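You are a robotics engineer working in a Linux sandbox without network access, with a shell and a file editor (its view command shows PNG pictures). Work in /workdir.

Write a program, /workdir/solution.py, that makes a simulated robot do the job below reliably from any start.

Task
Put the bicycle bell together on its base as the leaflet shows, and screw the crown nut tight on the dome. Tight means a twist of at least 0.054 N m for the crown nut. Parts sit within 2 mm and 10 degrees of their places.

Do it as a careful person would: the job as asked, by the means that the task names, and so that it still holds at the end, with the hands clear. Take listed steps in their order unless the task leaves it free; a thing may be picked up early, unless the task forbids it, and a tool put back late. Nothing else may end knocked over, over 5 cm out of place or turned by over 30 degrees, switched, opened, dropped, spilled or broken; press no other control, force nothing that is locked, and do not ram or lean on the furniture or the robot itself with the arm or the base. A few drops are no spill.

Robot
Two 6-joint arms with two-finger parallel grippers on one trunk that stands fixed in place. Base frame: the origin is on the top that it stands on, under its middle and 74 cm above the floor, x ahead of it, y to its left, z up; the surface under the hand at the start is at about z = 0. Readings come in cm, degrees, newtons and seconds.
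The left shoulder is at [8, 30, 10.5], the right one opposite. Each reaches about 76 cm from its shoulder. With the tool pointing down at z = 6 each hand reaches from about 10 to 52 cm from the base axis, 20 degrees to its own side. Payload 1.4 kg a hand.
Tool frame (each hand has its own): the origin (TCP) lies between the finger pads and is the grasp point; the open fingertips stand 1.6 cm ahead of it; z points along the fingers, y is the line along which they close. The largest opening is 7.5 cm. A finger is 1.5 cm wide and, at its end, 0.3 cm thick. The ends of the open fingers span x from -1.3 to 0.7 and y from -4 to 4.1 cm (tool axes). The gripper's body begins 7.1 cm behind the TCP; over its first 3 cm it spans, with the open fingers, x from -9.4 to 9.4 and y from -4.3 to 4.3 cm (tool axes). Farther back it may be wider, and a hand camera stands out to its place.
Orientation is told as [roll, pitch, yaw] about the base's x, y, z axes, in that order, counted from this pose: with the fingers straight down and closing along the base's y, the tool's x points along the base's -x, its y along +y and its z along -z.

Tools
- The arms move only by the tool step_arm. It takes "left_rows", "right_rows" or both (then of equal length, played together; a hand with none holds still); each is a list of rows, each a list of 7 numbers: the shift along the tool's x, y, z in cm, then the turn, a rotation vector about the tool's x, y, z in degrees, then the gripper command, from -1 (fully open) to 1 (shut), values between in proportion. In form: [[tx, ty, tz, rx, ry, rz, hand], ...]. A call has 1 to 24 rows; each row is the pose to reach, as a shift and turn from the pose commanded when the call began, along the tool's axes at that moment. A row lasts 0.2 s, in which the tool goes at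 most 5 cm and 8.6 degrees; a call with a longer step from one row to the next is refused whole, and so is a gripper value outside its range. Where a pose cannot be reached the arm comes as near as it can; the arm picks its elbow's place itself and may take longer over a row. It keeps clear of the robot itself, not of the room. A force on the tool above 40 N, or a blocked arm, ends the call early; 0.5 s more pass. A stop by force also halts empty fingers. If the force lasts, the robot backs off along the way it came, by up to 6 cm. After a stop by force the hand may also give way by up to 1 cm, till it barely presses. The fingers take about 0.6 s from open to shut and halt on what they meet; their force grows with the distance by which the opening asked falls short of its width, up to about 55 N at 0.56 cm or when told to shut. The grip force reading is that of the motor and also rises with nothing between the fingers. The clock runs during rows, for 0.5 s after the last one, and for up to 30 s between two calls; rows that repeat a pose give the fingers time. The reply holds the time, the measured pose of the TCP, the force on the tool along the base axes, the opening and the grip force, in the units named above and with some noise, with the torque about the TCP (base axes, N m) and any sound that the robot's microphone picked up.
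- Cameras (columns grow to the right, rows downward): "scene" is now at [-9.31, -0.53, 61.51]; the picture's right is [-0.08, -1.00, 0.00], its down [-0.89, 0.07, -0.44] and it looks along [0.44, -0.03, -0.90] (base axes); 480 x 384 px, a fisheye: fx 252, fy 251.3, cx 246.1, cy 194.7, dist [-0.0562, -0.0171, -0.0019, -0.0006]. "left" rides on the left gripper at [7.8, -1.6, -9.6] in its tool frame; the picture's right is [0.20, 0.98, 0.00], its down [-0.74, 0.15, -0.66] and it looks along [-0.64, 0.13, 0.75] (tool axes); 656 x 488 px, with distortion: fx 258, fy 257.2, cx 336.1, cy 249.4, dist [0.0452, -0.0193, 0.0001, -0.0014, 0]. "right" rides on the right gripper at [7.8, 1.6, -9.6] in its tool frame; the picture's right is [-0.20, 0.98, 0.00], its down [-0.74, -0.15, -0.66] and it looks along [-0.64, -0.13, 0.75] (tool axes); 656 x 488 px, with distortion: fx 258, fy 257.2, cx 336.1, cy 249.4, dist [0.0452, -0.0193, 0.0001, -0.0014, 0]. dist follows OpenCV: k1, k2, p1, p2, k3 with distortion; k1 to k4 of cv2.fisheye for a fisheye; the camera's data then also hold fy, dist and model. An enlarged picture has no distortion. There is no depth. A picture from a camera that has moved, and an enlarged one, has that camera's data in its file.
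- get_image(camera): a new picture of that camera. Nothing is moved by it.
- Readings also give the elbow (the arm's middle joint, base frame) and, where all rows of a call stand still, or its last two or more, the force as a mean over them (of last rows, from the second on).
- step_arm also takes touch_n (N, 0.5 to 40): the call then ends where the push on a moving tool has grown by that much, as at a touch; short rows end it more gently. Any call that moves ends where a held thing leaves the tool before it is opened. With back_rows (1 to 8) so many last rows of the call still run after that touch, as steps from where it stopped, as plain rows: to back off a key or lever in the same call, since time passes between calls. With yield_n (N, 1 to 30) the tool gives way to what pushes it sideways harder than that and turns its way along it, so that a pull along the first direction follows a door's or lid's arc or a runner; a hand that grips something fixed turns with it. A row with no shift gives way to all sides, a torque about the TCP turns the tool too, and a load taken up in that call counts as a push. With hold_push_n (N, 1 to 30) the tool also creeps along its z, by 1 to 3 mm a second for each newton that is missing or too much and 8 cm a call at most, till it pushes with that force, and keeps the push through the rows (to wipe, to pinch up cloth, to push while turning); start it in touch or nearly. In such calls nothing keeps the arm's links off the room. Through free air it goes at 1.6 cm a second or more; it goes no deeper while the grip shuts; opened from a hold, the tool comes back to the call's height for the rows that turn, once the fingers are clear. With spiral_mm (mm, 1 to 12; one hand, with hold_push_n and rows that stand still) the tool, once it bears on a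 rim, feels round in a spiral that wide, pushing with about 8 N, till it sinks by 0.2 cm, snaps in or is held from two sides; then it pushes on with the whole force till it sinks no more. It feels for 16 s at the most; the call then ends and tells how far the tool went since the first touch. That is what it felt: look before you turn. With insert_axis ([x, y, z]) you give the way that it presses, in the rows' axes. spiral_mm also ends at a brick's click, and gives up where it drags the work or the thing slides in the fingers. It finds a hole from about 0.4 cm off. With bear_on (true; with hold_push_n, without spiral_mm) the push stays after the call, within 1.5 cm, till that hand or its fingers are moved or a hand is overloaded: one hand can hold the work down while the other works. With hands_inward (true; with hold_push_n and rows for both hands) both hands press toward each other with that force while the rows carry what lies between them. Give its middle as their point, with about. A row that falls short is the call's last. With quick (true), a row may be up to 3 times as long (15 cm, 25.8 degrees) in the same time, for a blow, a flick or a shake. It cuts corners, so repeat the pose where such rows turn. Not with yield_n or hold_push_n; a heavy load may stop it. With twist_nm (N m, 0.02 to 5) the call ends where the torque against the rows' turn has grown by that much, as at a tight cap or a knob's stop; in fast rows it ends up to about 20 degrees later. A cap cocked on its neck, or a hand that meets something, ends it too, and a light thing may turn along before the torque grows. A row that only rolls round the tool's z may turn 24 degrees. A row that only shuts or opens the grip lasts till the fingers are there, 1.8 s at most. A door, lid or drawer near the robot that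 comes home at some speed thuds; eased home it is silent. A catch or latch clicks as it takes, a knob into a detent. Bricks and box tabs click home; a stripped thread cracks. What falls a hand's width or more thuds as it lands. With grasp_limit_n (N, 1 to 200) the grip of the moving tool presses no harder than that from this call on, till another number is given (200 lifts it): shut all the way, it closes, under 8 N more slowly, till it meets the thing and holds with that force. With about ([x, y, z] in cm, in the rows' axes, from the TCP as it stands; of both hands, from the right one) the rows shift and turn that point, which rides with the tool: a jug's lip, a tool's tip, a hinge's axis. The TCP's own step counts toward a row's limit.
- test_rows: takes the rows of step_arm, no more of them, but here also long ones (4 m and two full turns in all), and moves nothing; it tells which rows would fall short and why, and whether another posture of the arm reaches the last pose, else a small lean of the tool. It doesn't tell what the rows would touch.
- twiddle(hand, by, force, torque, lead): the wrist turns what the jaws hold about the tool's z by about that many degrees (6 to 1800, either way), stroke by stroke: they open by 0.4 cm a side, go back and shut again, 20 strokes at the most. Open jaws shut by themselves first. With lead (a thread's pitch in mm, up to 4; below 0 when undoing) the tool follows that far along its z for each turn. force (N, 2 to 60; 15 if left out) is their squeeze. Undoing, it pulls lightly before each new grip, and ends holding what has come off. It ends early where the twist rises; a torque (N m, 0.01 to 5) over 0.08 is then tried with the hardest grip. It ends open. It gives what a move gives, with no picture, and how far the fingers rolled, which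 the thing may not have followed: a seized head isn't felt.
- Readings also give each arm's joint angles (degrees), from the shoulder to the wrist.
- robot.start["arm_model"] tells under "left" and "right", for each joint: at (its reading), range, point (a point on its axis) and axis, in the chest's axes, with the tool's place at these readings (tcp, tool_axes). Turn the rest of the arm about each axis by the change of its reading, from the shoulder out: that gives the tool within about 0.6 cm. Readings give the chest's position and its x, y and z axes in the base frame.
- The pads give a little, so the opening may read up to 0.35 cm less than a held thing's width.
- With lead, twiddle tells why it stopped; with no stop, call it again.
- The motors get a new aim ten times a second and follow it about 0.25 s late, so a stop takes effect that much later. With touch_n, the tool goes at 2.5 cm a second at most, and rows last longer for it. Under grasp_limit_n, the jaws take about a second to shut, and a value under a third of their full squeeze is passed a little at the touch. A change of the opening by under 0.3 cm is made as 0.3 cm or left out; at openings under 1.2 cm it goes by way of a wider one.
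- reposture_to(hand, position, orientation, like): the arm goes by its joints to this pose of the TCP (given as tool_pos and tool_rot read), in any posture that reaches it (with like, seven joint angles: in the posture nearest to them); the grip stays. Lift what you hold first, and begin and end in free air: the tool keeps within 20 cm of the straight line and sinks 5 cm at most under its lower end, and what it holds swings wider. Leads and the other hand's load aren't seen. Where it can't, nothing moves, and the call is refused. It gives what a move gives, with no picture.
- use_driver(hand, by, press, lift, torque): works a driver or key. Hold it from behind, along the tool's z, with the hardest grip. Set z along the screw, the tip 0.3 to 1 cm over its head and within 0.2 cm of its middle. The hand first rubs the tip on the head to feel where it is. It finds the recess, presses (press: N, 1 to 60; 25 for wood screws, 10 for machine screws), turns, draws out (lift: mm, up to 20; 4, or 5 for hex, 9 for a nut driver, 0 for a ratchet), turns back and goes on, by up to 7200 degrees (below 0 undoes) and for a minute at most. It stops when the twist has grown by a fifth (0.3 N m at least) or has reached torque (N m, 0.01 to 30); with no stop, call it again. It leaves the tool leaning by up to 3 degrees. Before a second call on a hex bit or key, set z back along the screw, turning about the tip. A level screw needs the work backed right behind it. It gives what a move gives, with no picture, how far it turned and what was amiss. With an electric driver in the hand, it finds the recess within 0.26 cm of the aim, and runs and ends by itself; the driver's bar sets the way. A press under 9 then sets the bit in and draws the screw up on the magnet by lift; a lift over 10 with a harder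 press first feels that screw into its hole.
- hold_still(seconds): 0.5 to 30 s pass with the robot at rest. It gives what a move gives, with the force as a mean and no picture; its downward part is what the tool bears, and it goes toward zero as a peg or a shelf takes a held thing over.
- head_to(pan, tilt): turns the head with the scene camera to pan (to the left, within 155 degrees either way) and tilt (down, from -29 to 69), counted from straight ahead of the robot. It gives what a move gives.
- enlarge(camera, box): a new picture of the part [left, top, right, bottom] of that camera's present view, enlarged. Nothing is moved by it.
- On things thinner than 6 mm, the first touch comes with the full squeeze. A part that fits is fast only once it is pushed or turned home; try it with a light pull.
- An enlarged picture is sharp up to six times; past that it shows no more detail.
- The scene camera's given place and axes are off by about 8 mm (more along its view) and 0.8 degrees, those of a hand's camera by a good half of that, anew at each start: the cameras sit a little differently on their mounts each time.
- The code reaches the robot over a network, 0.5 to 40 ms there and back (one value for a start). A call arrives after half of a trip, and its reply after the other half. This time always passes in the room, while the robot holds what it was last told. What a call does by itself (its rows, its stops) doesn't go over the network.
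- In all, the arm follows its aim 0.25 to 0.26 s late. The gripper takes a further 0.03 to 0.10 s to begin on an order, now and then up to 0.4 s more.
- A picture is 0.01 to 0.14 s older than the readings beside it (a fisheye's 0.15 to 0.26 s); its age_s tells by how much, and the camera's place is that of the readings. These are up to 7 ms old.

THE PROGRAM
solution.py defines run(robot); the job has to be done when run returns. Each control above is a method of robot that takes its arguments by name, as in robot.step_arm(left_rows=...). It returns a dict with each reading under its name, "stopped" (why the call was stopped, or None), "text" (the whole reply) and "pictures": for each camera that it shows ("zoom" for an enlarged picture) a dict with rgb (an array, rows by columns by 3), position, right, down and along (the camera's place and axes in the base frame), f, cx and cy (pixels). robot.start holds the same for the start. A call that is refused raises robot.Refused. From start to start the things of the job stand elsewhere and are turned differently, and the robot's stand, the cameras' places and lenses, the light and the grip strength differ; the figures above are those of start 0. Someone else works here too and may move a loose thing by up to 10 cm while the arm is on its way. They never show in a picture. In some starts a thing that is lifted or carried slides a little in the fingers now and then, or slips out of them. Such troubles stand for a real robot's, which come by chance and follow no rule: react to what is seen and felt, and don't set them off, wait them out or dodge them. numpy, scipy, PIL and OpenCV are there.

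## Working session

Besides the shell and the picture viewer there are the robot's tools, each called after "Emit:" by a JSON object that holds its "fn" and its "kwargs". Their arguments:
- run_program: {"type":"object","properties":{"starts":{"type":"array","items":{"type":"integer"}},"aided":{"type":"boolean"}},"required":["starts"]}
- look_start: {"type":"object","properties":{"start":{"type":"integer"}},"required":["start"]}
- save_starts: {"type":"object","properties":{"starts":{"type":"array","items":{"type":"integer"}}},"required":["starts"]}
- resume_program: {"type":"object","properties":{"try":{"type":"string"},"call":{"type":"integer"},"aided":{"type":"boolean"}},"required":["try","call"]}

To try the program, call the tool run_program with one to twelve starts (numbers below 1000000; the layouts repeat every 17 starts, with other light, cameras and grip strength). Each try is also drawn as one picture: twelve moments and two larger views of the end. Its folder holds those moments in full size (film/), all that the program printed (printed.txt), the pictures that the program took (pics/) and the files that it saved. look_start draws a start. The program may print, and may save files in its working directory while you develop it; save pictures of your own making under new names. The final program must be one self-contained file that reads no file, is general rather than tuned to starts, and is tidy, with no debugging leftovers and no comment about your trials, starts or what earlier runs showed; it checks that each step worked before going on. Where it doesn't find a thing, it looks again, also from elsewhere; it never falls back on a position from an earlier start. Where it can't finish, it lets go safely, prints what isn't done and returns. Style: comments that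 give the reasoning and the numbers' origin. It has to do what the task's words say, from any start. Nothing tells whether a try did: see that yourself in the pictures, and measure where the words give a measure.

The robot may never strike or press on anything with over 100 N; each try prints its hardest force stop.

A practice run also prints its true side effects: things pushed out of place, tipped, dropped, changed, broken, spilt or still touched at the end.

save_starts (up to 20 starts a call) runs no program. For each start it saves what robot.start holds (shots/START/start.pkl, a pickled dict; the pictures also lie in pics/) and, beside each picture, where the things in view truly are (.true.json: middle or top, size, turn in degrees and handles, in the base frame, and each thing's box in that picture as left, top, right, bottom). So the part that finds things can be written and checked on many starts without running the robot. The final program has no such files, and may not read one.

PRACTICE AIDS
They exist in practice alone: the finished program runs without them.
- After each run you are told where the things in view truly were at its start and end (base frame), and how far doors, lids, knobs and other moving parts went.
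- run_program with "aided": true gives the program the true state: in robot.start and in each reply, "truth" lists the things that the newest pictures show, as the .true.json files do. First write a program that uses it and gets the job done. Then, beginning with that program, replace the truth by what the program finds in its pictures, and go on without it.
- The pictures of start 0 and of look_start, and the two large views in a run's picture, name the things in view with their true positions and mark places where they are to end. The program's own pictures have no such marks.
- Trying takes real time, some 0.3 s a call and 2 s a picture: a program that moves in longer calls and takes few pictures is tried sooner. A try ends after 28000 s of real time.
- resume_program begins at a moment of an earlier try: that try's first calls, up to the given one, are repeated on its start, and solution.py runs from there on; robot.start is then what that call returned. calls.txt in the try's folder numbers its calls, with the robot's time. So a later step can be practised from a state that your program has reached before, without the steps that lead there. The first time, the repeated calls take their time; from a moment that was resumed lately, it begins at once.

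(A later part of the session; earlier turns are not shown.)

```bash
cd /workdir; cat src/00*.py src/10*.py src/20*.py src/25*.py
```

```text
from itertools import product

import cv2
import numpy as np
from scipy.ndimage import maximum_filter
from scipy.spatial import ConvexHull, cKDTree
from scipy.spatial.transform import Rotation

# ----------------------------------------------------------------------------------------------
# Poses. Lengths are in cm and angles in degrees; a pose is a 4 x 4 matrix.
# ----------------------------------------------------------------------------------------------

UP = np.array([0.0, 0.0, 1.0])
FINGERS_DOWN = np.diag([-1.0, 1.0, -1.0])  # the tool's axes at roll = pitch = yaw = 0
inv = np.linalg.inv
norm = np.linalg.norm


def unit(v):
    return v / np.maximum(norm(v, axis=-1, keepdims=True), 1e-12)


def rotmat(vector):
    return cv2.Rodrigues(np.radians(np.array(vector, float)))[0]


def rotvec(matrix):
    return Rotation.from_matrix(matrix[:3, :3]).as_rotvec(degrees=True)


def pose(place=(0, 0, 0), turn=(0, 0, 0)):
    """A pose from a place and either a rotation vector or a rotation matrix."""
    T = np.eye(4)
    T[:3, :3] = turn if np.ndim(turn) == 2 else rotmat(turn)
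    T[:3, 3] = place
    return T


def level(x, y, z, yaw=0.0):
    return pose((x, y, z), (0, 0, yaw))


def apply(T, points):
    return np.asarray(points, float) @ T[:3, :3].T + T[:3, 3]


def shifted(T, shift):
    return pose(shift) @ T


def turned(T, pivot, turn):
    """The pose turned about a point; both the point and the turn are in its own axes."""
    return T @ pose(pivot, turn) @ pose(-np.asarray(pivot))


def swung(T, pivot, turn):
    """The same, with the point and the turn in the room's axes."""
    return pose(pivot, turn) @ pose(-np.asarray(pivot)) @ T


def offset(A, B):
    """The shift and turn that take pose A to pose B, in A's axes."""
    D = inv(A) @ B
    return np.r_[D[:3, 3], rotvec(D)]


def yaw_of(T):
    return np.degrees(np.arctan2(T[..., 1, 0] - T[..., 0, 1], T[..., 0, 0] + T[..., 1, 1]))


def bearing(vector):
    return np.degrees(np.arctan2(vector[1], vector[0]))


def tilt_of(T):
    return np.degrees(np.arccos(np.clip(T[2, 2], -1, 1)))


def angle_between(a, b):
    return np.degrees(np.arccos(np.clip((unit(a) * unit(b)).sum(-1), -1, 1)))


def turn_between(a, b):
    """The shortest turn, as a rotation vector, that takes direction a to direction b."""
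    axis = np.cross(a, b)
    return angle_between(a, b) * unit(axis if norm(axis) > 1e-6 else np.cross(a, (0.0, 1.0, 0.0)))


def wrap(angle, period=360.0):
    return (angle + period / 2) % period - period / 2


def hand_pose(place, yaw=0.0, pitch=0.0, roll=0.0):
    """A pose of the tool; at pitch below 0 the fingers point away from the camera's side."""
    return pose(place, Rotation.from_euler("xyz", (roll, pitch, yaw), degrees=True).as_matrix() @ FINGERS_DOWN)


def thinned(points, spacing):
    """One point from each cube of that size: the highest."""
    points = points[np.argsort(-points[:, 2])]
    cubes = np.floor(points / spacing).astype(np.int64) @ np.array([1, 1 << 20, 1 << 40])
    return points[np.unique(cubes, return_index=True)[1]]


# ----------------------------------------------------------------------------------------------
# Solids: meshes that know which of their edges show in a picture.
# ----------------------------------------------------------------------------------------------

class Solid:
    """Triangles, which hide what lies behind them, and edges with the normals of their two faces."""

    FIELDS = ("triangles", "ends", "normals", "sharp")

    def __init__(self, triangles, ends, normals, sharp):
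        self.triangles, self.ends, self.normals, self.sharp = triangles, ends, normals, sharp

    def __add__(self, other):
        return Solid(*(np.concatenate([getattr(self, k), getattr(other, k)]) for k in self.FIELDS))

    def at(self, T):
        return Solid(apply(T, self.triangles), apply(T, self.ends), self.normals @ T[:3, :3].T, self.sharp)

    def middle(self):
        return (self.triangles.min((0, 1)) + self.triangles.max((0, 1))) / 2

    def size(self):
        return np.ptp(self.triangles, axis=(0, 1)).max()

    def dots(self, spacing):
        """Points all over the surface, about that far apart."""
        sides = norm(self.triangles - np.roll(self.triangles, 1, 1), axis=2).max(1)
        splits, dots = np.ceil(sides / spacing + 1e-6).astype(int), []
        for n in np.unique(splits):
            shares = np.array([(i, j, n - i - j) for i in range(n + 1) for j in range(n + 1 - i)]) / n
            dots.append((shares @ self.triangles[splits == n]).reshape(-1, 3))
        return thinned(np.concatenate(dots), spacing)

    def mute(self):
        """The same solid as a mere screen, whose own edges aren't looked for."""
        return Solid(self.triangles, self.ends[:0], self.normals[:0], self.sharp[:0])


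def loft(rings, hollow=False, crease=33.0):
    """A skin over rings of points (anticlockwise, from the bottom up); capped unless it closes on itself.

    Faces that meet at more than `crease` degrees make a sharp edge; other edges show only as outline.
    """
    rings = np.array(rings, float)
    if hollow:
        rings = np.concatenate([rings, rings[:1]])
    else:
        middles = np.broadcast_to(rings.mean(1, keepdims=True), rings.shape)
        rings = np.concatenate([middles[:1], rings, middles[-1:]])
    beside = np.roll(rings, -1, 1)
    a, b, c, d = rings[:-1], beside[:-1], beside[1:], rings[1:]
    faces = unit(np.cross(c - a, d - b))
    triangles = np.concatenate([np.stack(t, 2).reshape(-1, 3, 3) for t in ((a, b, c), (a, c, d))])
    ends = np.concatenate([np.stack(e, 2).reshape(-1, 2, 3) for e in ((a, b), (a, d))])
    normals = np.concatenate([np.stack([faces, np.roll(faces, 1, k)], 2).reshape(-1, 2, 3) for k in (0, 1)])
    bend = (normals[:, 0] * normals[:, 1]).sum(1)
    keep = (norm(ends[:, 0] - ends[:, 1], axis=1) > 1e-6) & (bend < 1 - 1e-9)
    return Solid(triangles, ends[keep], normals[keep], bend[keep] < np.cos(np.radians(crease)))


def circle(radius, centre=(0, 0), n=24, span=None):
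    t = np.radians(np.linspace(*span, n) if span else np.arange(n) * 360.0 / n)
    return np.c_[np.cos(t), np.sin(t)] * radius + centre


def at_height(outline, z):
    return np.c_[outline, np.full(len(outline), z)]


def prism(outline, bottom, top):
    return loft([at_height(outline, bottom), at_height(outline, top)])


def lathe(profile, centre=(0, 0), n=24, **how):
    """A turned solid; the profile lists (radius, height)."""
    return loft([at_height(circle(r, centre, n), z) for r, z in profile], **how)


def pin(centre, radius, bottom, top, chamfer):
    return lathe([(radius, bottom), (radius, top - chamfer), (radius - chamfer, top)], centre, 20)


def capsule(start, end, radius):
    """The outline of a bar with round ends whose centres lie on the x axis."""
    return np.r_[circle(radius, (end, 0), 11, (-90, 90)), circle(radius, (start, 0), 11, (90, 270))]


def block(low, high):
    return prism(np.array([low[:2], (high[0], low[1]), high[:2], (low[0], high[1])]), low[2], high[2])


def tube(start, end, radius):
    return lathe([(radius, 0), (radius, norm(end - start))], n=8).at(pose(start, turn_between(UP, end - start)))


def rounded_box(low, high, radius):
    rings = []
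    for slope in (-90, -60, -30, -0.01, 0.01, 30, 60, 90):
        r = max(radius * np.cos(np.radians(slope)), 1e-3)
        z = (high[2] - radius if slope > 0 else low[2] + radius) + radius * np.sin(np.radians(slope))
        x0, y0, x1, y1 = low[0] + radius, low[1] + radius, high[0] - radius, high[1] - radius
        corners = enumerate([(x1, y1), (x0, y1), (x0, y0), (x1, y0)])
        rings.append(at_height(np.concatenate([circle(r, c, 4, (90 * k, 90 * k + 90)) for k, c in corners]), z))
    return loft(rings, crease=60.0)


def marking(outline, z, side=1.0):
    """A closed line on a level face, such as a hole's rim; side -1 puts it on an underside."""
    points = at_height(outline, z)
    normals = np.broadcast_to(UP * side, (len(points), 2, 3))
    ends = np.stack([points, np.roll(points, -1, 0)], 1)
    return Solid(np.zeros((0, 3, 3)), ends, normals, np.ones(len(points), bool))


def cog(count, root, tip, foot, crest, phase=0.0, pitch=None):
    """The outline of `count` teeth, `foot` wide at the root radius and `crest` wide at the tip radius."""
    tooth = np.array([(root, -foot / 2), (tip, -crest / 2), (tip, crest / 2), (root, foot / 2)])
    angles = phase + (pitch or 360.0 / count) * np.arange(count)
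    return np.concatenate([tooth @ rotmat((0, 0, a))[:2, :2].T for a in angles])


# ----------------------------------------------------------------------------------------------
# The bell. Sizes were measured from close-ups of the parts. The base's frame has its origin where
# the post meets the cup's floor, x away from the lever's gap and z up; a part's frame has its origin
# on its underside.
# ----------------------------------------------------------------------------------------------

LEVER_PIN, GEAR_PIN, SPRING_PIN = np.array([(-1.3, 0.0), (0.3, -1.38), (1.3, 1.4)])
LEVER_HOOK = np.array([0.1, 1.0])  # the lever's own pin for the spring, from its hub
SPRING_EYE, LINK_EYE, RING_PIN, ROTOR_DECK = 1.266, 1.0565, 1.6, 1.3  # holes and pins from their part's middle
PIN_TOP, HOOK_TOP, SHOULDER, POST_TOP = 0.94, 0.75, 2.35, 3.2
DOME_SEAT, NUT_SEAT, THREAD_TOP = 0.5, 2.62, 3.11  # heights of undersides; the last is the nut's where it meets the thread
BOARD_TOP, TABLE_TOP = -6.3, -7.2
BOARD_HALF = np.array([10.0, 16.5])
PEGS = [(-6.2, -8.5, 0.4, 0.8), (-6.2, -13.5, 0.4, 0.8), (-2.05, 8.5, 0.25, 0.8), (0.05, 8.5, 0.25, 0.8),
        (-1.0, 13.5, 0.35, 0.6), (6.5, 13.5, 0.35, 0.8), (4.7, 13.5, 0.3, 0.8), (4.3, 8.0, 0.25, 1.1),
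        (6.9, 8.0, 0.25, 1.1), (-6.2, 11.0, 0.45, 1.1)]  # x, y, radius, height

# Sections of a finger: z in the tool's axes, x of its slanting back, and how far its inner and outer
# faces lie outside half the opening. Its front is straight, at x = FRONT.
FINGER = np.array([(-7.1, -8.1, 0.4, 3.2), (-3.0, -4.65, 0.2, 1.53), (-1.1, -2.97, 0.074, 0.761),
                   (1.45, -0.76, 0.0, 0.318), (1.6, -0.44, 0.0, 0.263)])
FRONT, TIP = 0.57, 1.6


def base_solid():
    arc = (-148.0, 158.0)  # the rim leaves a gap for the lever
    section = ((2.575, -0.2), (2.575, 0.35), (2.7, 0.35), (2.7, -0.2))
    solid = loft(np.stack([at_height(circle(r, n=42, span=arc), z) for r, z in section], 1))
    solid += prism(np.r_[circle(2.575, n=42, span=arc), circle(2.7, n=8, span=(arc[1], arc[0] + 360))], -0.2, 0)
    solid += lathe([(0.25, 0), (0.25, SHOULDER)], n=20) + pin((0, 0), 0.195, SHOULDER, POST_TOP, 0.07)
    solid += pin(LEVER_PIN, 0.18, 0, PIN_TOP, 0.07) + pin(GEAR_PIN, 0.18, 0, PIN_TOP, 0.07)
    solid += lathe([(0.3, 0), (0.3, 0.255)], SPRING_PIN, 20) + pin(SPRING_PIN, 0.125, 0.255, HOOK_TOP, 0.055)
    solid += rounded_box((-3.8, -4.8, -6.17), (3.8, 4.8, -3.6), 0.2)
    for y in (-3.6, 3.6):
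        solid += rounded_box((-1.4, y - 0.6, -4.0), (1.4, y + 0.6, -0.6), 0.2)
    bar = lathe([(0.99, -5.6), (1.11, -5.48), (1.11, 5.48), (0.99, 5.6)], n=32)
    return solid + bar.at(pose((0, 0, -2.0), (90, 0, 0)))


def lever_solid():
    t = 0.256
    solid = block((-2.3, -0.404, 0), (-0.1, 0.404, t)) + marking(circle(0.195), 0, -1)
    solid += rounded_box((-3.1, -0.7, 0), (-2.19, 0.7, 1.0), 0.2) + lathe([(0.556, 0), (0.556, t + 0.001)])
    solid += lathe([(0.195, t), (0.397, t), (0.397, 0.563), (0.195, 0.563)], hollow=True)
    solid += prism(capsule(0, norm(LEVER_HOOK), 0.303), 0, t).at(level(0, 0, 0, bearing(LEVER_HOOK)))
    solid += pin(LEVER_HOOK, 0.125, t, HOOK_TOP, 0.055)
    return solid + prism(np.r_[[(0, 0)], cog(5, 1.58, 1.7, 0.15, 0.06, -57.3, 7.6)[1:-1]], 0, t)


def spring_solid():
    solid = lathe([(0.288, -0.811), (0.288, 0.811)], n=16).at(pose((0, 0, 0.287), (0, 90, 0)))
    for x in (-SPRING_EYE, SPRING_EYE):
        solid += lathe([(0.186, 0), (0.344, 0), (0.344, 0.087), (0.186, 0.087)], (x, 0), hollow=True)
    return solid


def gear_solid():
    wheel = prism(cog(26, 0.858, 0.98, 0.132, 0.061), 0.28, 0.6) + marking(circle(0.198), 0.6)
    return wheel + lathe([(0.5, 0), (0.5, 0.28)]).mute() + marking(circle(0.198), 0, -1)


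def link_solid():
    solid = prism(capsule(-LINK_EYE, LINK_EYE, 0.384), 0, 0.325)
    for x in (-LINK_EYE, LINK_EYE):
        solid += marking(circle(0.198, (x, 0)), 0.325) + marking(circle(0.198, (x, 0)), 0, -1)
    return solid


def rotor_solid():
    solid = prism(capsule(-RING_PIN, RING_PIN, 0.554), 0.995, ROTOR_DECK) + marking(circle(0.267), ROTOR_DECK)
    for x in (-RING_PIN, RING_PIN):
        solid += pin((x, 0), 0.165, ROTOR_DECK, 1.896, 0.074)
    return solid + lathe([(0.5, 0), (0.5, 0.995)]).mute() + marking(circle(0.267), 0, -1)


def ring_solid():
    profile = [(0.296, 0), (0.608, 0), (0.65, 0.042), (0.65, 0.315), (0.608, 0.357), (0.296, 0.357),
               (0.243, 0.304), (0.243, 0.053)]
    return lathe(profile, n=32, hollow=True)


def dome_solid():
    slope = np.radians(np.linspace(0, 86, 12))
    cap = zip(2.9 * np.cos(slope) ** 0.604, 0.88 + 1.257 * np.sin(slope) ** 1.03)
    return lathe([(2.9, 0), *cap], n=40) + marking(circle(0.221), 2.139)


def nut_solid():
    return lathe([(0.67, 0), (0.71, 0.04), (0.71, 0.937), (0.647, 1.0)], n=32) + marking(circle(0.2), 0, -1)


def board_solid():
    """The board in the base's frame, with the pegs on which the kit's parts are laid out."""
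    solid = block((*-BOARD_HALF, TABLE_TOP), (*BOARD_HALF, BOARD_TOP))
    for x, y, radius, top in PEGS:
        solid += lathe([(radius, BOARD_TOP), (radius, BOARD_TOP + top)], (x, y), 10).mute()
    return solid


def fingers(width, reach=-3.0):
    """Both fingers in the tool's axes. Only edges that come nearer the tips than `reach` are known closely."""
    solids = []
    for side in (1, -1):
        rings = [(np.array([(FRONT, width / 2 + inner, z), (FRONT, width / 2 + outer, z), (back, width / 2 + outer, z),
                            (back, width / 2 + inner, z)]) * (1, side, 1))[::side] for z, back, inner, outer in FINGER]
        finger = loft(rings, crease=100.0)
        known = finger.ends[:, :, 2].max(1) > reach
        solids.append(Solid(finger.triangles, finger.ends[known], finger.normals[known], finger.sharp[known]))
    return solids[0] + solids[1]


BASE, BOARD = base_solid(), board_solid()
# The leaflet is an A3 sheet that leans back by 30 degrees; its frame has its origin below its lower edge.
LEAFLET = block((0, -21, -0.1), (30, 21, 0)).at(pose((0, 0, 0.4), (0, -60, 0)))
# The mast of the head stands on the origin; its foot is a disc of 5 cm radius.
MAST = lathe([(5.5, 0), (5.5, 1.5), (3.0, 1.5), (3.0, 30)]).mute()
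# The gripper's body with its camera, in the tool's axes: the given size, and 1.2 cm more to the sides.
BODY_LOW, BODY_HIGH = np.array([-9.4, -5.5, -15.0]), np.array([10.0, 5.5, -7.1])
ARM_RADIUS = 5.0

# Colours, as bounds on log(red / green), log(blue / green) and the log of the brightness over that of
# the surroundings. The board's wood has these values; the table's are about (0.2, -0.2).
WOOD = (0.235, -0.36)
RED, BLUE = [(0.55, -9, -9), (9, 9, 9)], [(-9, 0.08, -9), (-0.06, 9, 9)]
BRASS, CREAM = [(-0.1, -9, -9), (0.55, -0.48, 9)], [(-0.08, -0.27, 0.15), (0.2, 0.08, 9)]
BLACK, GREY = [(-0.15, -0.3, -9), (0.24, 0.2, -0.2)], [(-0.2, -0.13, -9), (0.14, 0.3, 0.05)]
CHROME = [(-9, -0.15, -0.2), (0.11, 9, 9)]


class Part:
    """A part, the ways it can lie, and the ways to hold it and to put it in.

    spins: how many turns about its z leave it looking the same; two_faced: so does turning it over.
    holds: (point between the pads, yaw of the hand, width, rolls of the hand) in the part's frame.
    depths: how far the fingertips may pass that point, the best one first.
    holes: where its holes lie. rise: how far above its seat it meets the pins' tops.
    drop: how far above its seat it is let go, so that the fingertips stay off what lies below.
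    """

    def __init__(self, name, solid, colour, spins, holds, depths, holes, rise, drop, two_faced=False):
        self.name, self.solid, self.colour, self.rise, self.drop = name, solid, colour, rise, drop
        self.middle, self.size, self.round, self.two_faced = solid.middle(), solid.size(), spins > 2, two_faced
        self.holes = at_height(np.array(holes, float), 0.0)
        self.spins = np.array([level(0, 0, 0, 360.0 * k / spins) for k in range(spins)])
        self.dots = solid.dots(0.1 if self.size < 5 else 0.25)
        self.girth = 0.85 * np.sqrt(np.ptp(self.dots, axis=0)[:2].prod())
        self.grips, self.widths, self.flaws = [], [], []
        for rank, (point, yaw, width, rolls) in enumerate(holds):
            for roll, depth, pitch in product(rolls, depths, range(-180, 180, 5)):
                # The flat end of a finger has its middle 0.06 from the TCP.
                self.grips.append(hand_pose(point, yaw, pitch, roll) @ pose((-0.06, 0, depth - TIP)))
                self.widths.append(width)
                self.flaws.append(0.1 * rank + 0.02 * abs(roll) + 2.0 * (depths[0] - depth))
        self.grips, self.widths, self.flaws = np.array(self.grips), np.array(self.widths), np.array(self.flaws)
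        # It can rest on those faces of its hull that its centre lies over.
        planes = ConvexHull(np.unique(solid.triangles.reshape(-1, 3), axis=0) - self.dots.mean(0)).equations
        planes = planes[np.argsort(-planes[:, 3])]
        stable = np.array([(planes[:, :3] @ (-p[3] * p[:3]) + planes[:, 3]).max() < 1e-4 for p in planes])
        self.rests = self.unlike([UP, *-planes[stable, :3]])

    def unlike(self, ups):
        """Of directions in the part's frame, those that differ by over 25 degrees from all before them."""
        kept = []
        for up in ups:
            alike = self.spins[:, :3, :3] @ up
            if (up[2] > -0.1 or not self.two_faced) and all(angle_between(alike, other).min() > 25 for other in kept):
                kept.append(unit(up))
        return kept

    def lying(self, up, yaws=None):
        """Its poses with that direction of its own up, its middle over the origin and its lowest point at z = 0."""
        T = pose(turn=turn_between(up, UP)) @ pose(-self.middle)
        if yaws is None:
            period = 360.0 / len(self.spins) if abs(up[2]) > 0.99 else 360.0
            yaws = np.arange(0, period, min(10.0, period / 3))
        return np.array([level(0, 0, -apply(T, self.dots)[:, 2].min(), yaw) @ T for yaw in yaws])

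    def like(self, T, other):
        """The pose that looks the same as T and is turned the least from the other one."""
        if self.round:
            return T @ level(0, 0, 0, yaw_of(inv(T) @ other))
        options = T @ self.spins
        return options[np.einsum("nij,ij->n", options[:, :3, :3], other[:3, :3]).argmax()]


def kit():
    """The parts in the leaflet's order."""
    centre, square, rolls = [(0, 0)], [0], (0, 6, -6, 11, -11)
    coil = [((x, 0, 0.3), 0, 0.58, rolls) for x in (0, 0.3, -0.3, 0.6, -0.6)]
    return [
        Part("thumb lever", lever_solid(), RED, 1, [((-2.645, 0, 0.5), yaw, 1.4, square) for yaw in (0, 180)],
             (0.38, 0.2), centre, PIN_TOP, 0.08),
        Part("lever spring", spring_solid(), BLACK, 2, coil + [((0, 0, 0.1), 90, 3.22, square)], (0.18, 0.12),
             [(-SPRING_EYE, 0), (SPRING_EYE, 0)], HOOK_TOP - 0.255, 0.08),
        Part("double gear", gear_solid(), CREAM, 26, [((0, 0, 0.45), 0, 1.8, square)], (0.2, 0.12), centre, PIN_TOP, 0.12),
        Part("keeper link", link_solid(), BLUE, 2,
             [((0, 0, 0.16), 90, 2.88, square)] + [((x, 0, 0.16), 0, 0.77, square) for x in (0.9, -0.9)], (0.2, 0.12),
             [(-LINK_EYE, 0), (LINK_EYE, 0)], PIN_TOP - 0.6, 0.12, two_faced=True),
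        Part("rotor arm", rotor_solid(), GREY, 2, [((0, 0, 1.15), 0, 1.11, square), ((0, 0, 1.15), 90, 4.31, square)],
             (0.3, 0.15), centre, POST_TOP, 0.2),
        *[Part(name, ring_solid(), BRASS, 24, [((0, 0, 0.18), 0, 1.3, square)], (0.22, 0.12), centre, 0.6, 0.15,
               two_faced=True) for name in ("first striker ring", "second striker ring")],
        Part("bell dome", dome_solid(), CHROME, 24, [((0, 0, 0.55), 0, 5.8, square)], (0.38, 0.25), centre, 0.9, 0.1),
        Part("crown nut", nut_solid(), BRASS, 24, [((0, 0, 0.55), 0, 1.42, square)], (0.38, 0.25), centre,
             POST_TOP - NUT_SEAT, THREAD_TOP - NUT_SEAT),
    ]cat: 'src/00*.py': No such file or directory
```

```bash
cd /workdir; cat src/30*.py src/35*.py
```

```text
# ----------------------------------------------------------------------------------------------
# Pictures, and fitting solids to the edges in them.
# ----------------------------------------------------------------------------------------------

def camera_pose(data):
    axes = np.stack([data["right"], data["down"], data["along"]], 1)
    return pose(data["position"], Rotation.from_matrix(axes).as_matrix())


def box_around(lens, camera, point, span):
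    """The box in a camera's own, distorted view that covers `span` cm to each side of the point, or None."""
    seen = apply(inv(camera), point)
    if seen[2] < 0.3 * norm(seen):
        return None
    K = np.array([[lens["f"], 0, lens["cx"]], [0, lens.get("fy", lens["f"]), lens["cy"]], [0, 0, 1.0]])
    project = cv2.fisheye.projectPoints if lens.get("model") == "fisheye" else cv2.projectPoints
    middle = project(seen[None, None], np.zeros(3), np.zeros(3), K, np.array(lens["dist"], float))[0].ravel()
    size = np.array(lens["rgb"].shape[1::-1])
    if (middle < 10).any() or (middle > size - 10).any():
        return None
    # Pictures are sharp up to six times, so a smaller box would show nothing more.
    half = np.clip(span * lens["f"] / seen[2] * size / size[1], size / 12, size / 2)
    middle = np.clip(middle, half, size - half)
    return [int(v) for v in np.r_[middle - half, middle + half]]


class Picture:
    """An enlarged picture, which has no distortion; `camera` is the best guess of its camera's pose."""

    def __init__(self, data, camera, cast=(0.0, 0.0)):
        self.rgb = np.asarray(data["rgb"], np.float32)
        self.height, self.width = self.rgb.shape[:2]
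        self.f = np.array([data["f"], data.get("fy", data["f"])], float)
        self.centre = np.array([data["cx"], data["cy"]], float)
        self.camera, self.cast = camera, cast
        self.maps = {}

    def pixels(self, points):
        return self.project(apply(inv(self.camera), points))

    def ground(self, pixels, height):
        """Where the pixels' rays meet the level plane at that height."""
        rays = self.rays(pixels) @ self.camera[:3, :3].T
        return self.camera[:3, 3] + rays * (height - self.camera[2, 3]) / np.minimum(rays[..., 2:], -1e-3)

    def project(self, points):
        return points[..., :2] / np.maximum(points[..., 2:], 1e-3) * self.f + self.centre

    def rays(self, pixels):
        flat = (np.asarray(pixels, float) - self.centre) / self.f
        return np.concatenate([flat, np.ones_like(flat[..., :1])], -1)

    def inside(self, pixels, margin=0):
        return ((pixels >= margin) & (pixels <= np.array([self.width, self.height]) - 1 - margin)).all(-1)

    def read(self, pixels, image=None):
        grid = pixels.reshape(len(pixels), -1, 2).astype(np.float32)
        image = self.rgb if image is None else image
        values = cv2.remap(image, grid, None, cv2.INTER_LINEAR, borderMode=cv2.BORDER_REPLICATE)
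        return values.reshape(pixels.shape[:-1] + image.shape[2:])


def hidden(points, triangles, slack=0.03):
    """Which points lie behind one of the triangles, as seen from the origin."""
    normal = np.cross(triangles[:, 1] - triangles[:, 0], triangles[:, 2] - triangles[:, 0])
    reach = (normal * triangles[:, 0]).sum(1)
    facing = (reach < -1e-9) & (triangles[:, :, 2].min(1) > 0.1)
    triangles, normal, reach = triangles[facing], normal[facing], reach[facing]
    corners = (triangles[..., :2] / triangles[..., 2:]).astype(np.float32)
    flat = (points[:, :2] / points[:, 2:]).astype(np.float32)
    low, high = corners.min(1), corners.max(1)
    u, v = flat[:, :1], flat[:, 1:]
    i, j = np.nonzero((u >= low[:, 0]) & (u <= high[:, 0]) & (v >= low[:, 1]) & (v <= high[:, 1]))
    a = corners[j] - flat[i, None]
    b = np.roll(a, -1, 1)
    within = (a[..., 0] * b[..., 1] - a[..., 1] * b[..., 0] <= 0).all(1)
    i, j = i[within], j[within]
    behind = ((points[i] * normal[j]).sum(1) - reach[j]) / norm(normal[j], axis=1) < -slack / 3
    behind &= (1 - reach[j] / np.minimum((points[i] * normal[j]).sum(1), -1e-12)) * points[i, 2] > slack
    result = np.zeros(len(points), bool)
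    result[i[behind]] = True
    return result


def visible_edges(picture, solid, T, screens=None, count=400):
    """About `count` points on the edges that show: their edge, share along it, place, and normal in the picture."""
    view = inv(picture.camera)
    T = view @ T
    ends = apply(T, solid.ends)
    facing = np.einsum("ekj,ej->ek", solid.normals @ T[:3, :3].T, ends.mean(1)) < 0
    shows = np.where(solid.sharp, facing.any(1), facing[:, 0] != facing[:, 1]) & (ends[:, :, 2].min(1) > 1)
    pixels = picture.project(ends)
    shows &= (pixels.max(1) > 0).all(1) & (pixels.min(1) < (picture.width, picture.height)).all(1)
    edges = np.nonzero(shows)[0]
    run = pixels[edges, 1] - pixels[edges, 0]
    length = norm(run, axis=1)
    total = np.cumsum(np.minimum(length, 2 * picture.width))
    if not len(edges) or total[-1] < 8:
        return np.zeros(0, int), np.zeros(0), np.zeros((0, 3)), np.zeros((0, 2))
    step = max(2.0, total[-1] / (1.5 * count))
    marks = np.arange(step / 2, total[-1], step)
    k = np.searchsorted(total, marks)
    share = 1 - (total[k] - marks) / np.diff(total, prepend=0)[k]
    edges = edges[k]
    points = solid.ends[edges, 0] * (1 - share[:, None]) + solid.ends[edges, 1] * share[:, None]
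    seen = apply(T, points)
    triangles = apply(T, solid.triangles)
    if screens is not None:
        triangles = np.concatenate([triangles, apply(view, screens.triangles)])
    good = picture.inside(picture.project(seen), 3) & ~hidden(seen, triangles)
    across = unit(run[k][:, ::-1] * (1, -1))
    return edges[good], share[good], points[good], across[good]


def edge_candidates(picture, pixels, across, reach, blur):
    """For each pixel, the three clearest edges within `reach` along its normal: distances and weights."""
    pad = int(3 * blur + 2)
    steps = np.arange(-reach - pad, reach + pad + 1.0)
    along = across[:, ::-1] * (1, -1)
    grid = (pixels[:, None, None] + steps[None, :, None, None] * across[:, None, None]
            + np.arange(-2.0, 2.1)[None, None, :, None] * along[:, None, None] * min(blur, 1.0))
    profile = picture.read(grid).mean(2)
    k = np.arange(-pad + 1, pad)
    bell = np.exp(-0.5 * (k / blur) ** 2)
    slope = cv2.filter2D(profile, -1, (k * bell / np.abs(k * bell).sum() * 2)[None].astype(np.float32))
    shade = cv2.filter2D(profile, -1, (bell / bell.sum())[None].astype(np.float32)).mean(2) + 25.0
    power = norm(slope, axis=2)
    left, middle, right = power[:, pad - 1:-pad - 1], power[:, pad:-pad], power[:, pad + 1:-pad + 1]
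    contrast = np.where((middle > left) & (middle >= right), middle / shade[:, pad:-pad], 0)
    place = steps[pad:-pad] + 0.5 * (left - right) / np.minimum(left - 2 * middle + right, -1e-6)
    best = np.argsort(-contrast, 1)[:, :3]
    contrast, place = np.take_along_axis(contrast, best, 1), np.take_along_axis(place, best, 1)
    # Grain makes steps of up to about 4 % of the brightness; an edge of 25 % is as sure as any.
    weight = np.clip((contrast - 0.04) / 0.21, 0, 1) * np.minimum(1, 2.5 * contrast / np.maximum(contrast[:, :1], 1e-6))
    return np.where(weight > 0, place, 1e3), weight


def match(distance, weight, moved, width):
    """Takes the likeliest candidate of each edge point; gives its distance and a weight that drops outliers."""
    gap = distance - moved[:, None]
    merit = weight / (1 + (gap / width) ** 2) ** 2
    best = merit.argmax(1)[:, None]
    return np.take_along_axis(gap, best, 1)[:, 0], np.take_along_axis(merit, best, 1)[:, 0]


def pixel_rates(picture, T, points, across):
    """How far each edge point moves along its normal per cm of shift and degree of turn in the solid's axes."""
    T = inv(picture.camera) @ T
    seen = apply(T, points)
    pull = across * picture.f / seen[:, 2:]
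    pull = np.c_[pull, -(pull * seen[:, :2]).sum(1) / seen[:, 2]] @ T[:3, :3]
    return np.c_[pull, np.radians(np.cross(points, pull))]


class Fit:
    """A fitted pose, the share of the solid's visible edges that the picture bears out, and their number."""

    def __init__(self, T, support=0.0, count=0, covariance=None):
        self.T, self.support, self.count, self.covariance, self.score = T, support, count, covariance, 0.0


def refine(pictures, solid, T, doubt, screens=None, prior=None, reaches=(10, 5, 3), count=400):
    """Fits a pose to the pictures' edges. `doubt` says how far it may lie from `prior`, along and about the room's axes."""
    prior = T if prior is None else prior
    axes = np.kron(np.eye(2), prior[:3, :3])
    stiffness = axes.T @ np.diag(np.asarray(doubt, float) ** -2.0) @ axes
    for reach in reaches:
        views = []
        for picture in pictures:
            _, _, points, across = visible_edges(picture, solid, T, screens, count)
            if len(points) >= 12:
                pixels = picture.pixels(apply(T, points))
                found = edge_candidates(picture, pixels, across, reach, 1.0 if reach < 6 else 1.5)
                views.append((picture, points, across, pixels, *found))
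        if not views:
            return Fit(T)
        for width in np.geomspace(reach * 0.6, max(reach * 0.25, 1.0), 6):
            H, pull, borne = stiffness.copy(), stiffness @ offset(T, prior), []
            for picture, points, across, pixels, distance, weight in views:
                moved = ((picture.pixels(apply(T, points)) - pixels) * across).sum(1)
                gap, merit = match(distance, weight, moved, width)
                J = pixel_rates(picture, T, points, across)
                # Neighbouring edge points err alike, so all of them count as some 60 measurements of 0.5 px.
                W = merit * min(1.0, 60.0 / len(points)) / 0.5 ** 2
                H, pull = H + (J.T * W) @ J, pull + (J.T * W) @ gap
                borne.append(match(distance, np.sqrt(weight), moved, 2.0)[1])
            step = np.linalg.solve(H, pull)
            T = T @ pose(step[:3], step[3:])
    borne = np.concatenate(borne)
    return Fit(T, borne.mean(), len(borne), inv(H))


def edge_maps(picture, shrink):
    """For eight directions, how clearly an edge with that normal passes each pixel of the shrunken picture."""
    if shrink not in picture.maps:
        small = cv2.resize(picture.rgb, None, fx=1 / shrink, fy=1 / shrink, interpolation=cv2.INTER_AREA)
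        tones = np.log(cv2.GaussianBlur(small, (0, 0), 0.7) + 25.0)
        du, dv = (cv2.Sobel(tones, -1, *d, scale=0.25) for d in ((1, 0), (0, 1)))
        power = (du * du + dv * dv).sum(2) + 1e-9
        clear = np.clip((np.sqrt(power) - 0.04) / 0.2, 0, 1)
        maps = []
        for angle in np.arange(8) * np.pi / 8:
            share = ((du * np.cos(angle) + dv * np.sin(angle)) ** 2).sum(2) / power
            response = (clear * share ** 4).astype(np.float32)
            # Less the surroundings' mean, so that a patch full of edges doesn't match everything.
            maps.append(cv2.GaussianBlur(response, (0, 0), 0.8) - 0.7 * cv2.blur(response, (13, 13)))
        picture.maps[shrink] = maps
    return picture.maps[shrink]


def sweep(picture, solid, T, shifts, screens, shrink):
    """How well the solid's edges, moved by each of the shifts, meet the picture's; and how many edge points show."""
    _, _, points, across = visible_edges(picture, solid, T, screens, 200)
    if len(points) < 12:
        return np.zeros(shifts.shape[:-1]), 0
    middle = apply(T, solid.middle())
    moves = (picture.pixels(middle + shifts) - picture.pixels(middle)) / shrink
    r = int(min(np.abs(moves).max(), picture.width / shrink)) + 2
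    maps = [np.pad(m, r + 1) for m in edge_maps(picture, shrink)]
    cells = np.round((picture.pixels(apply(T, points)) + 0.5) / shrink - 0.5).astype(int) + 1
    bins = np.round(np.arctan2(across[:, 1], across[:, 0]) * 8 / np.pi).astype(int) % 8
    score = sum(maps[k][v:v + 2 * r + 1, u:u + 2 * r + 1] for (u, v), k in zip(cells, bins)) / len(points)
    return picture.read(moves + r, score), len(points)


def search(pictures, solid, guesses, spans, doubt, screens=None, tries=4, rough=False):
    """Fits near each guess, which may be off by up to the two or three vectors in `spans`. The best fit comes first.

    Rough guesses, 10 degrees apart, are compared with coarser pictures, and only unlike ones are followed up.
    """
    middle, starts = apply(guesses[0], solid.middle()), []
    scales = np.array([picture.f[0] / max(norm(middle - picture.camera[:3, 3]), 1.0) for picture in pictures])
    shrinks = np.clip(scales * solid.size() / (40 if rough else 70), 1, 8 if rough else 4).astype(int)
    step = (shrinks / scales).min()
    marks = [np.linspace(-1, 1, 2 * int(norm(span) / step) + 3) for span in spans]
    shares = np.stack(np.meshgrid(*marks, indexing="ij"), -1)
    shifts = shares @ np.array(spans, float)
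    for T in guesses:
        scores, counts = zip(*(sweep(p, solid, T, shifts, screens, shrink) for p, shrink in zip(pictures, shrinks)))
        score = np.average(scores, 0, np.sqrt(counts) + 1e-6) * (1 - 0.1 * (shares ** 2).sum(-1))
        peaks = score >= maximum_filter(score, 5)
        starts += [(score[peaks][k], shifted(T, shifts[peaks][k])) for k in np.argsort(-score[peaks])[:tries]]
    chosen = []
    for _, T in sorted(starts, key=lambda start: -start[0]):
        gaps = (offset(other, T) for other in chosen)
        if not rough or all(norm(gap[3:]) > 25 or norm(gap[:3]) > 0.4 * solid.size() for gap in gaps):
            chosen.append(T)
        if len(chosen) == tries:
            break
    reaches = (2 + 2 * shrinks.max(), *([7] if shrinks.max() > 4 else []), 4, 3)
    return sorted((refine(pictures, solid, T, doubt, screens, reaches=reaches, count=250) for T in chosen),
                  key=lambda fit: -fit.support)


def flat(radius):
    """Spans for a search along the ground."""
    return np.eye(3)[:2] * radius


# ----------------------------------------------------------------------------------------------
# Finding a part in a picture: colour says where to look, edges say what lies there and how.
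# ----------------------------------------------------------------------------------------------

def colour_cast(picture, board):
    """What light and camera add to the colours, judged by the board's."""
    grid = np.array(list(product(np.linspace(-1, 1, 21), repeat=2))) * BOARD_HALF
    pixels = picture.pixels(apply(board, at_height(grid, BOARD_TOP)))
    tones = np.log(picture.read(pixels) + 8.0)
    casts = tones[:, ::2] - tones[:, 1:2] - WOOD
    casts = casts[picture.inside(pixels) & (norm(casts, axis=1) < 0.17)]
    return np.median(casts, 0) if len(casts) > 20 else np.zeros(2)


def tinted(picture, colour, girth):
    """The picture shrunk until `girth` cm make 8 pixels, as 1 where it has that colour; and how far it was shrunk."""
    middle = picture.ground(np.array([picture.width, picture.height]) / 2, 1.0)
    shrink = max(1.0, girth * picture.f[0] / apply(inv(picture.camera), middle)[2] / 8)
    tones = np.log(cv2.resize(picture.rgb, None, fx=1 / shrink, fy=1 / shrink, interpolation=cv2.INTER_AREA) + 8.0)
    # A median follows the step between table and board, and passes over what is as small as the thing sought.
    light = tones.mean(2) - cv2.medianBlur(np.uint8(40 * tones.mean(2)), 19) / 40
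    tints = np.dstack([tones[..., ::2] - tones[..., 1:2] - picture.cast, light])
    return ((tints > colour[0]) & (tints < colour[1])).all(2).astype(np.float32), shrink


def silhouette(picture, solid):
    corners = apply(inv(picture.camera), solid.triangles)
    facing = (np.cross(corners[:, 1], corners[:, 2]) * corners[:, 0]).sum(1) < 0
    corners = picture.project(corners[facing & (corners[..., 2].min(1) > 1)])
    corners = corners[(corners.max(1) > 0).all(1) & (corners.min(1) < (picture.width, picture.height)).all(1)]
    mask = np.zeros(picture.rgb.shape[:2], np.float32)
    for triangle in corners.astype(np.int32):
        cv2.fillConvexPoly(mask, triangle, 1)
    return cv2.dilate(mask, np.ones((7, 7), np.uint8))


def patches(picture, colour, girth, screens=None):
    """Where patches of that colour and about that many cm across stand out: (clearness, pixel), the clearest first."""
    mask, shrink = tinted(picture, colour, girth)
    if screens is not None:
        mask *= 1 - cv2.resize(silhouette(picture, screens), mask.shape[::-1], interpolation=cv2.INTER_AREA)
    near, far = (cv2.GaussianBlur(mask, (0, 0), blur, borderType=cv2.BORDER_REPLICATE) for blur in (2.5, 6.0))
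    score = near - 1.3 * far
    rows, columns = np.nonzero((score >= maximum_filter(score, 9)) & (score > 0.04))
    return sorted(zip(score[rows, columns], (np.c_[columns, rows] + 0.5) * shrink), key=lambda patch: -patch[0])


def judge(pictures, part, fit, screens):
    """Scores a fit by the edges that it explains, less those it doesn't, and by the part's colour.

    A part that is there scores 0.6 to 1.5. Parts mostly lie upright, which settles close calls.
    """
    for picture in pictures:
        dots = apply(inv(picture.camera) @ fit.T, part.dots[::3])
        pixels = picture.project(dots)
        pixels = pixels[picture.inside(pixels) & ~hidden(dots, apply(inv(picture.camera), screens.triangles))]
        mask, shrink = tinted(picture, part.colour, part.girth)
        colour = picture.read((pixels + 0.5) / shrink - 0.5, mask).mean() if len(pixels) else 0.0
        # Asked for that many points, visible_edges gives one every 2 pixels.
        length = 2 * len(visible_edges(picture, part.solid, fit.T, screens, 10000)[0]) * dots[0, 2] / picture.f[0]
        support = fit.support - (0.35 if tilt_of(fit.T) < 30 else 0.4)
        fit.score += support * np.sqrt(length / part.size) * min(1.0, 0.1 + 2.5 * colour) / len(pictures)
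    return fit


def identify(picture, part, point, radius, screens):
    """How the part may lie, if it rests within `radius` of a point on the floor. The likeliest fit comes first."""
    fits = []
    for rest in part.rests:
        fits += search([picture], part.solid, shifted(part.lying(rest), point), flat(radius), (0.6, 0.6, 0.6, 5, 5, 10),
                       screens, tries=2, rough=True)
    return sorted((judge([picture], part, fit, screens) for fit in fits), key=lambda fit: -fit.score)


def lean_of(part, T):
    """The turn, in the room's axes, that would lay the part on the nearest of its resting faces."""
    ups = np.concatenate([part.spins[:, :3, :3] @ rest for rest in part.rests]) @ T[:3, :3].T
    return turn_between(ups[ups[:, 2].argmax()], UP)


def polish(picture, part, fit, screens):
    """Finds out whether the part lies flat or leans on something, such as the board's edge."""
    middle = apply(fit.T, part.middle)
    resting = swung(fit.T, middle, lean_of(part, fit.T))
    guesses = [fit.T] + [swung(resting, middle, np.r_[turn, 0]) for turn in circle(18, n=6)]
    leaning = search([picture], part.solid, guesses, flat(0.3), (0.6, 0.6, 0.6, 10, 10, 10), screens)[0]
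    resting = refine([picture], part.solid, resting, (0.6, 0.6, 0.6, 0.2, 0.2, 5), screens)
    leans = norm(lean_of(part, leaning.T)) > 6 and leaning.support > resting.support + 0.04
    return judge([picture], part, leaning if leans else resting, screens)
```

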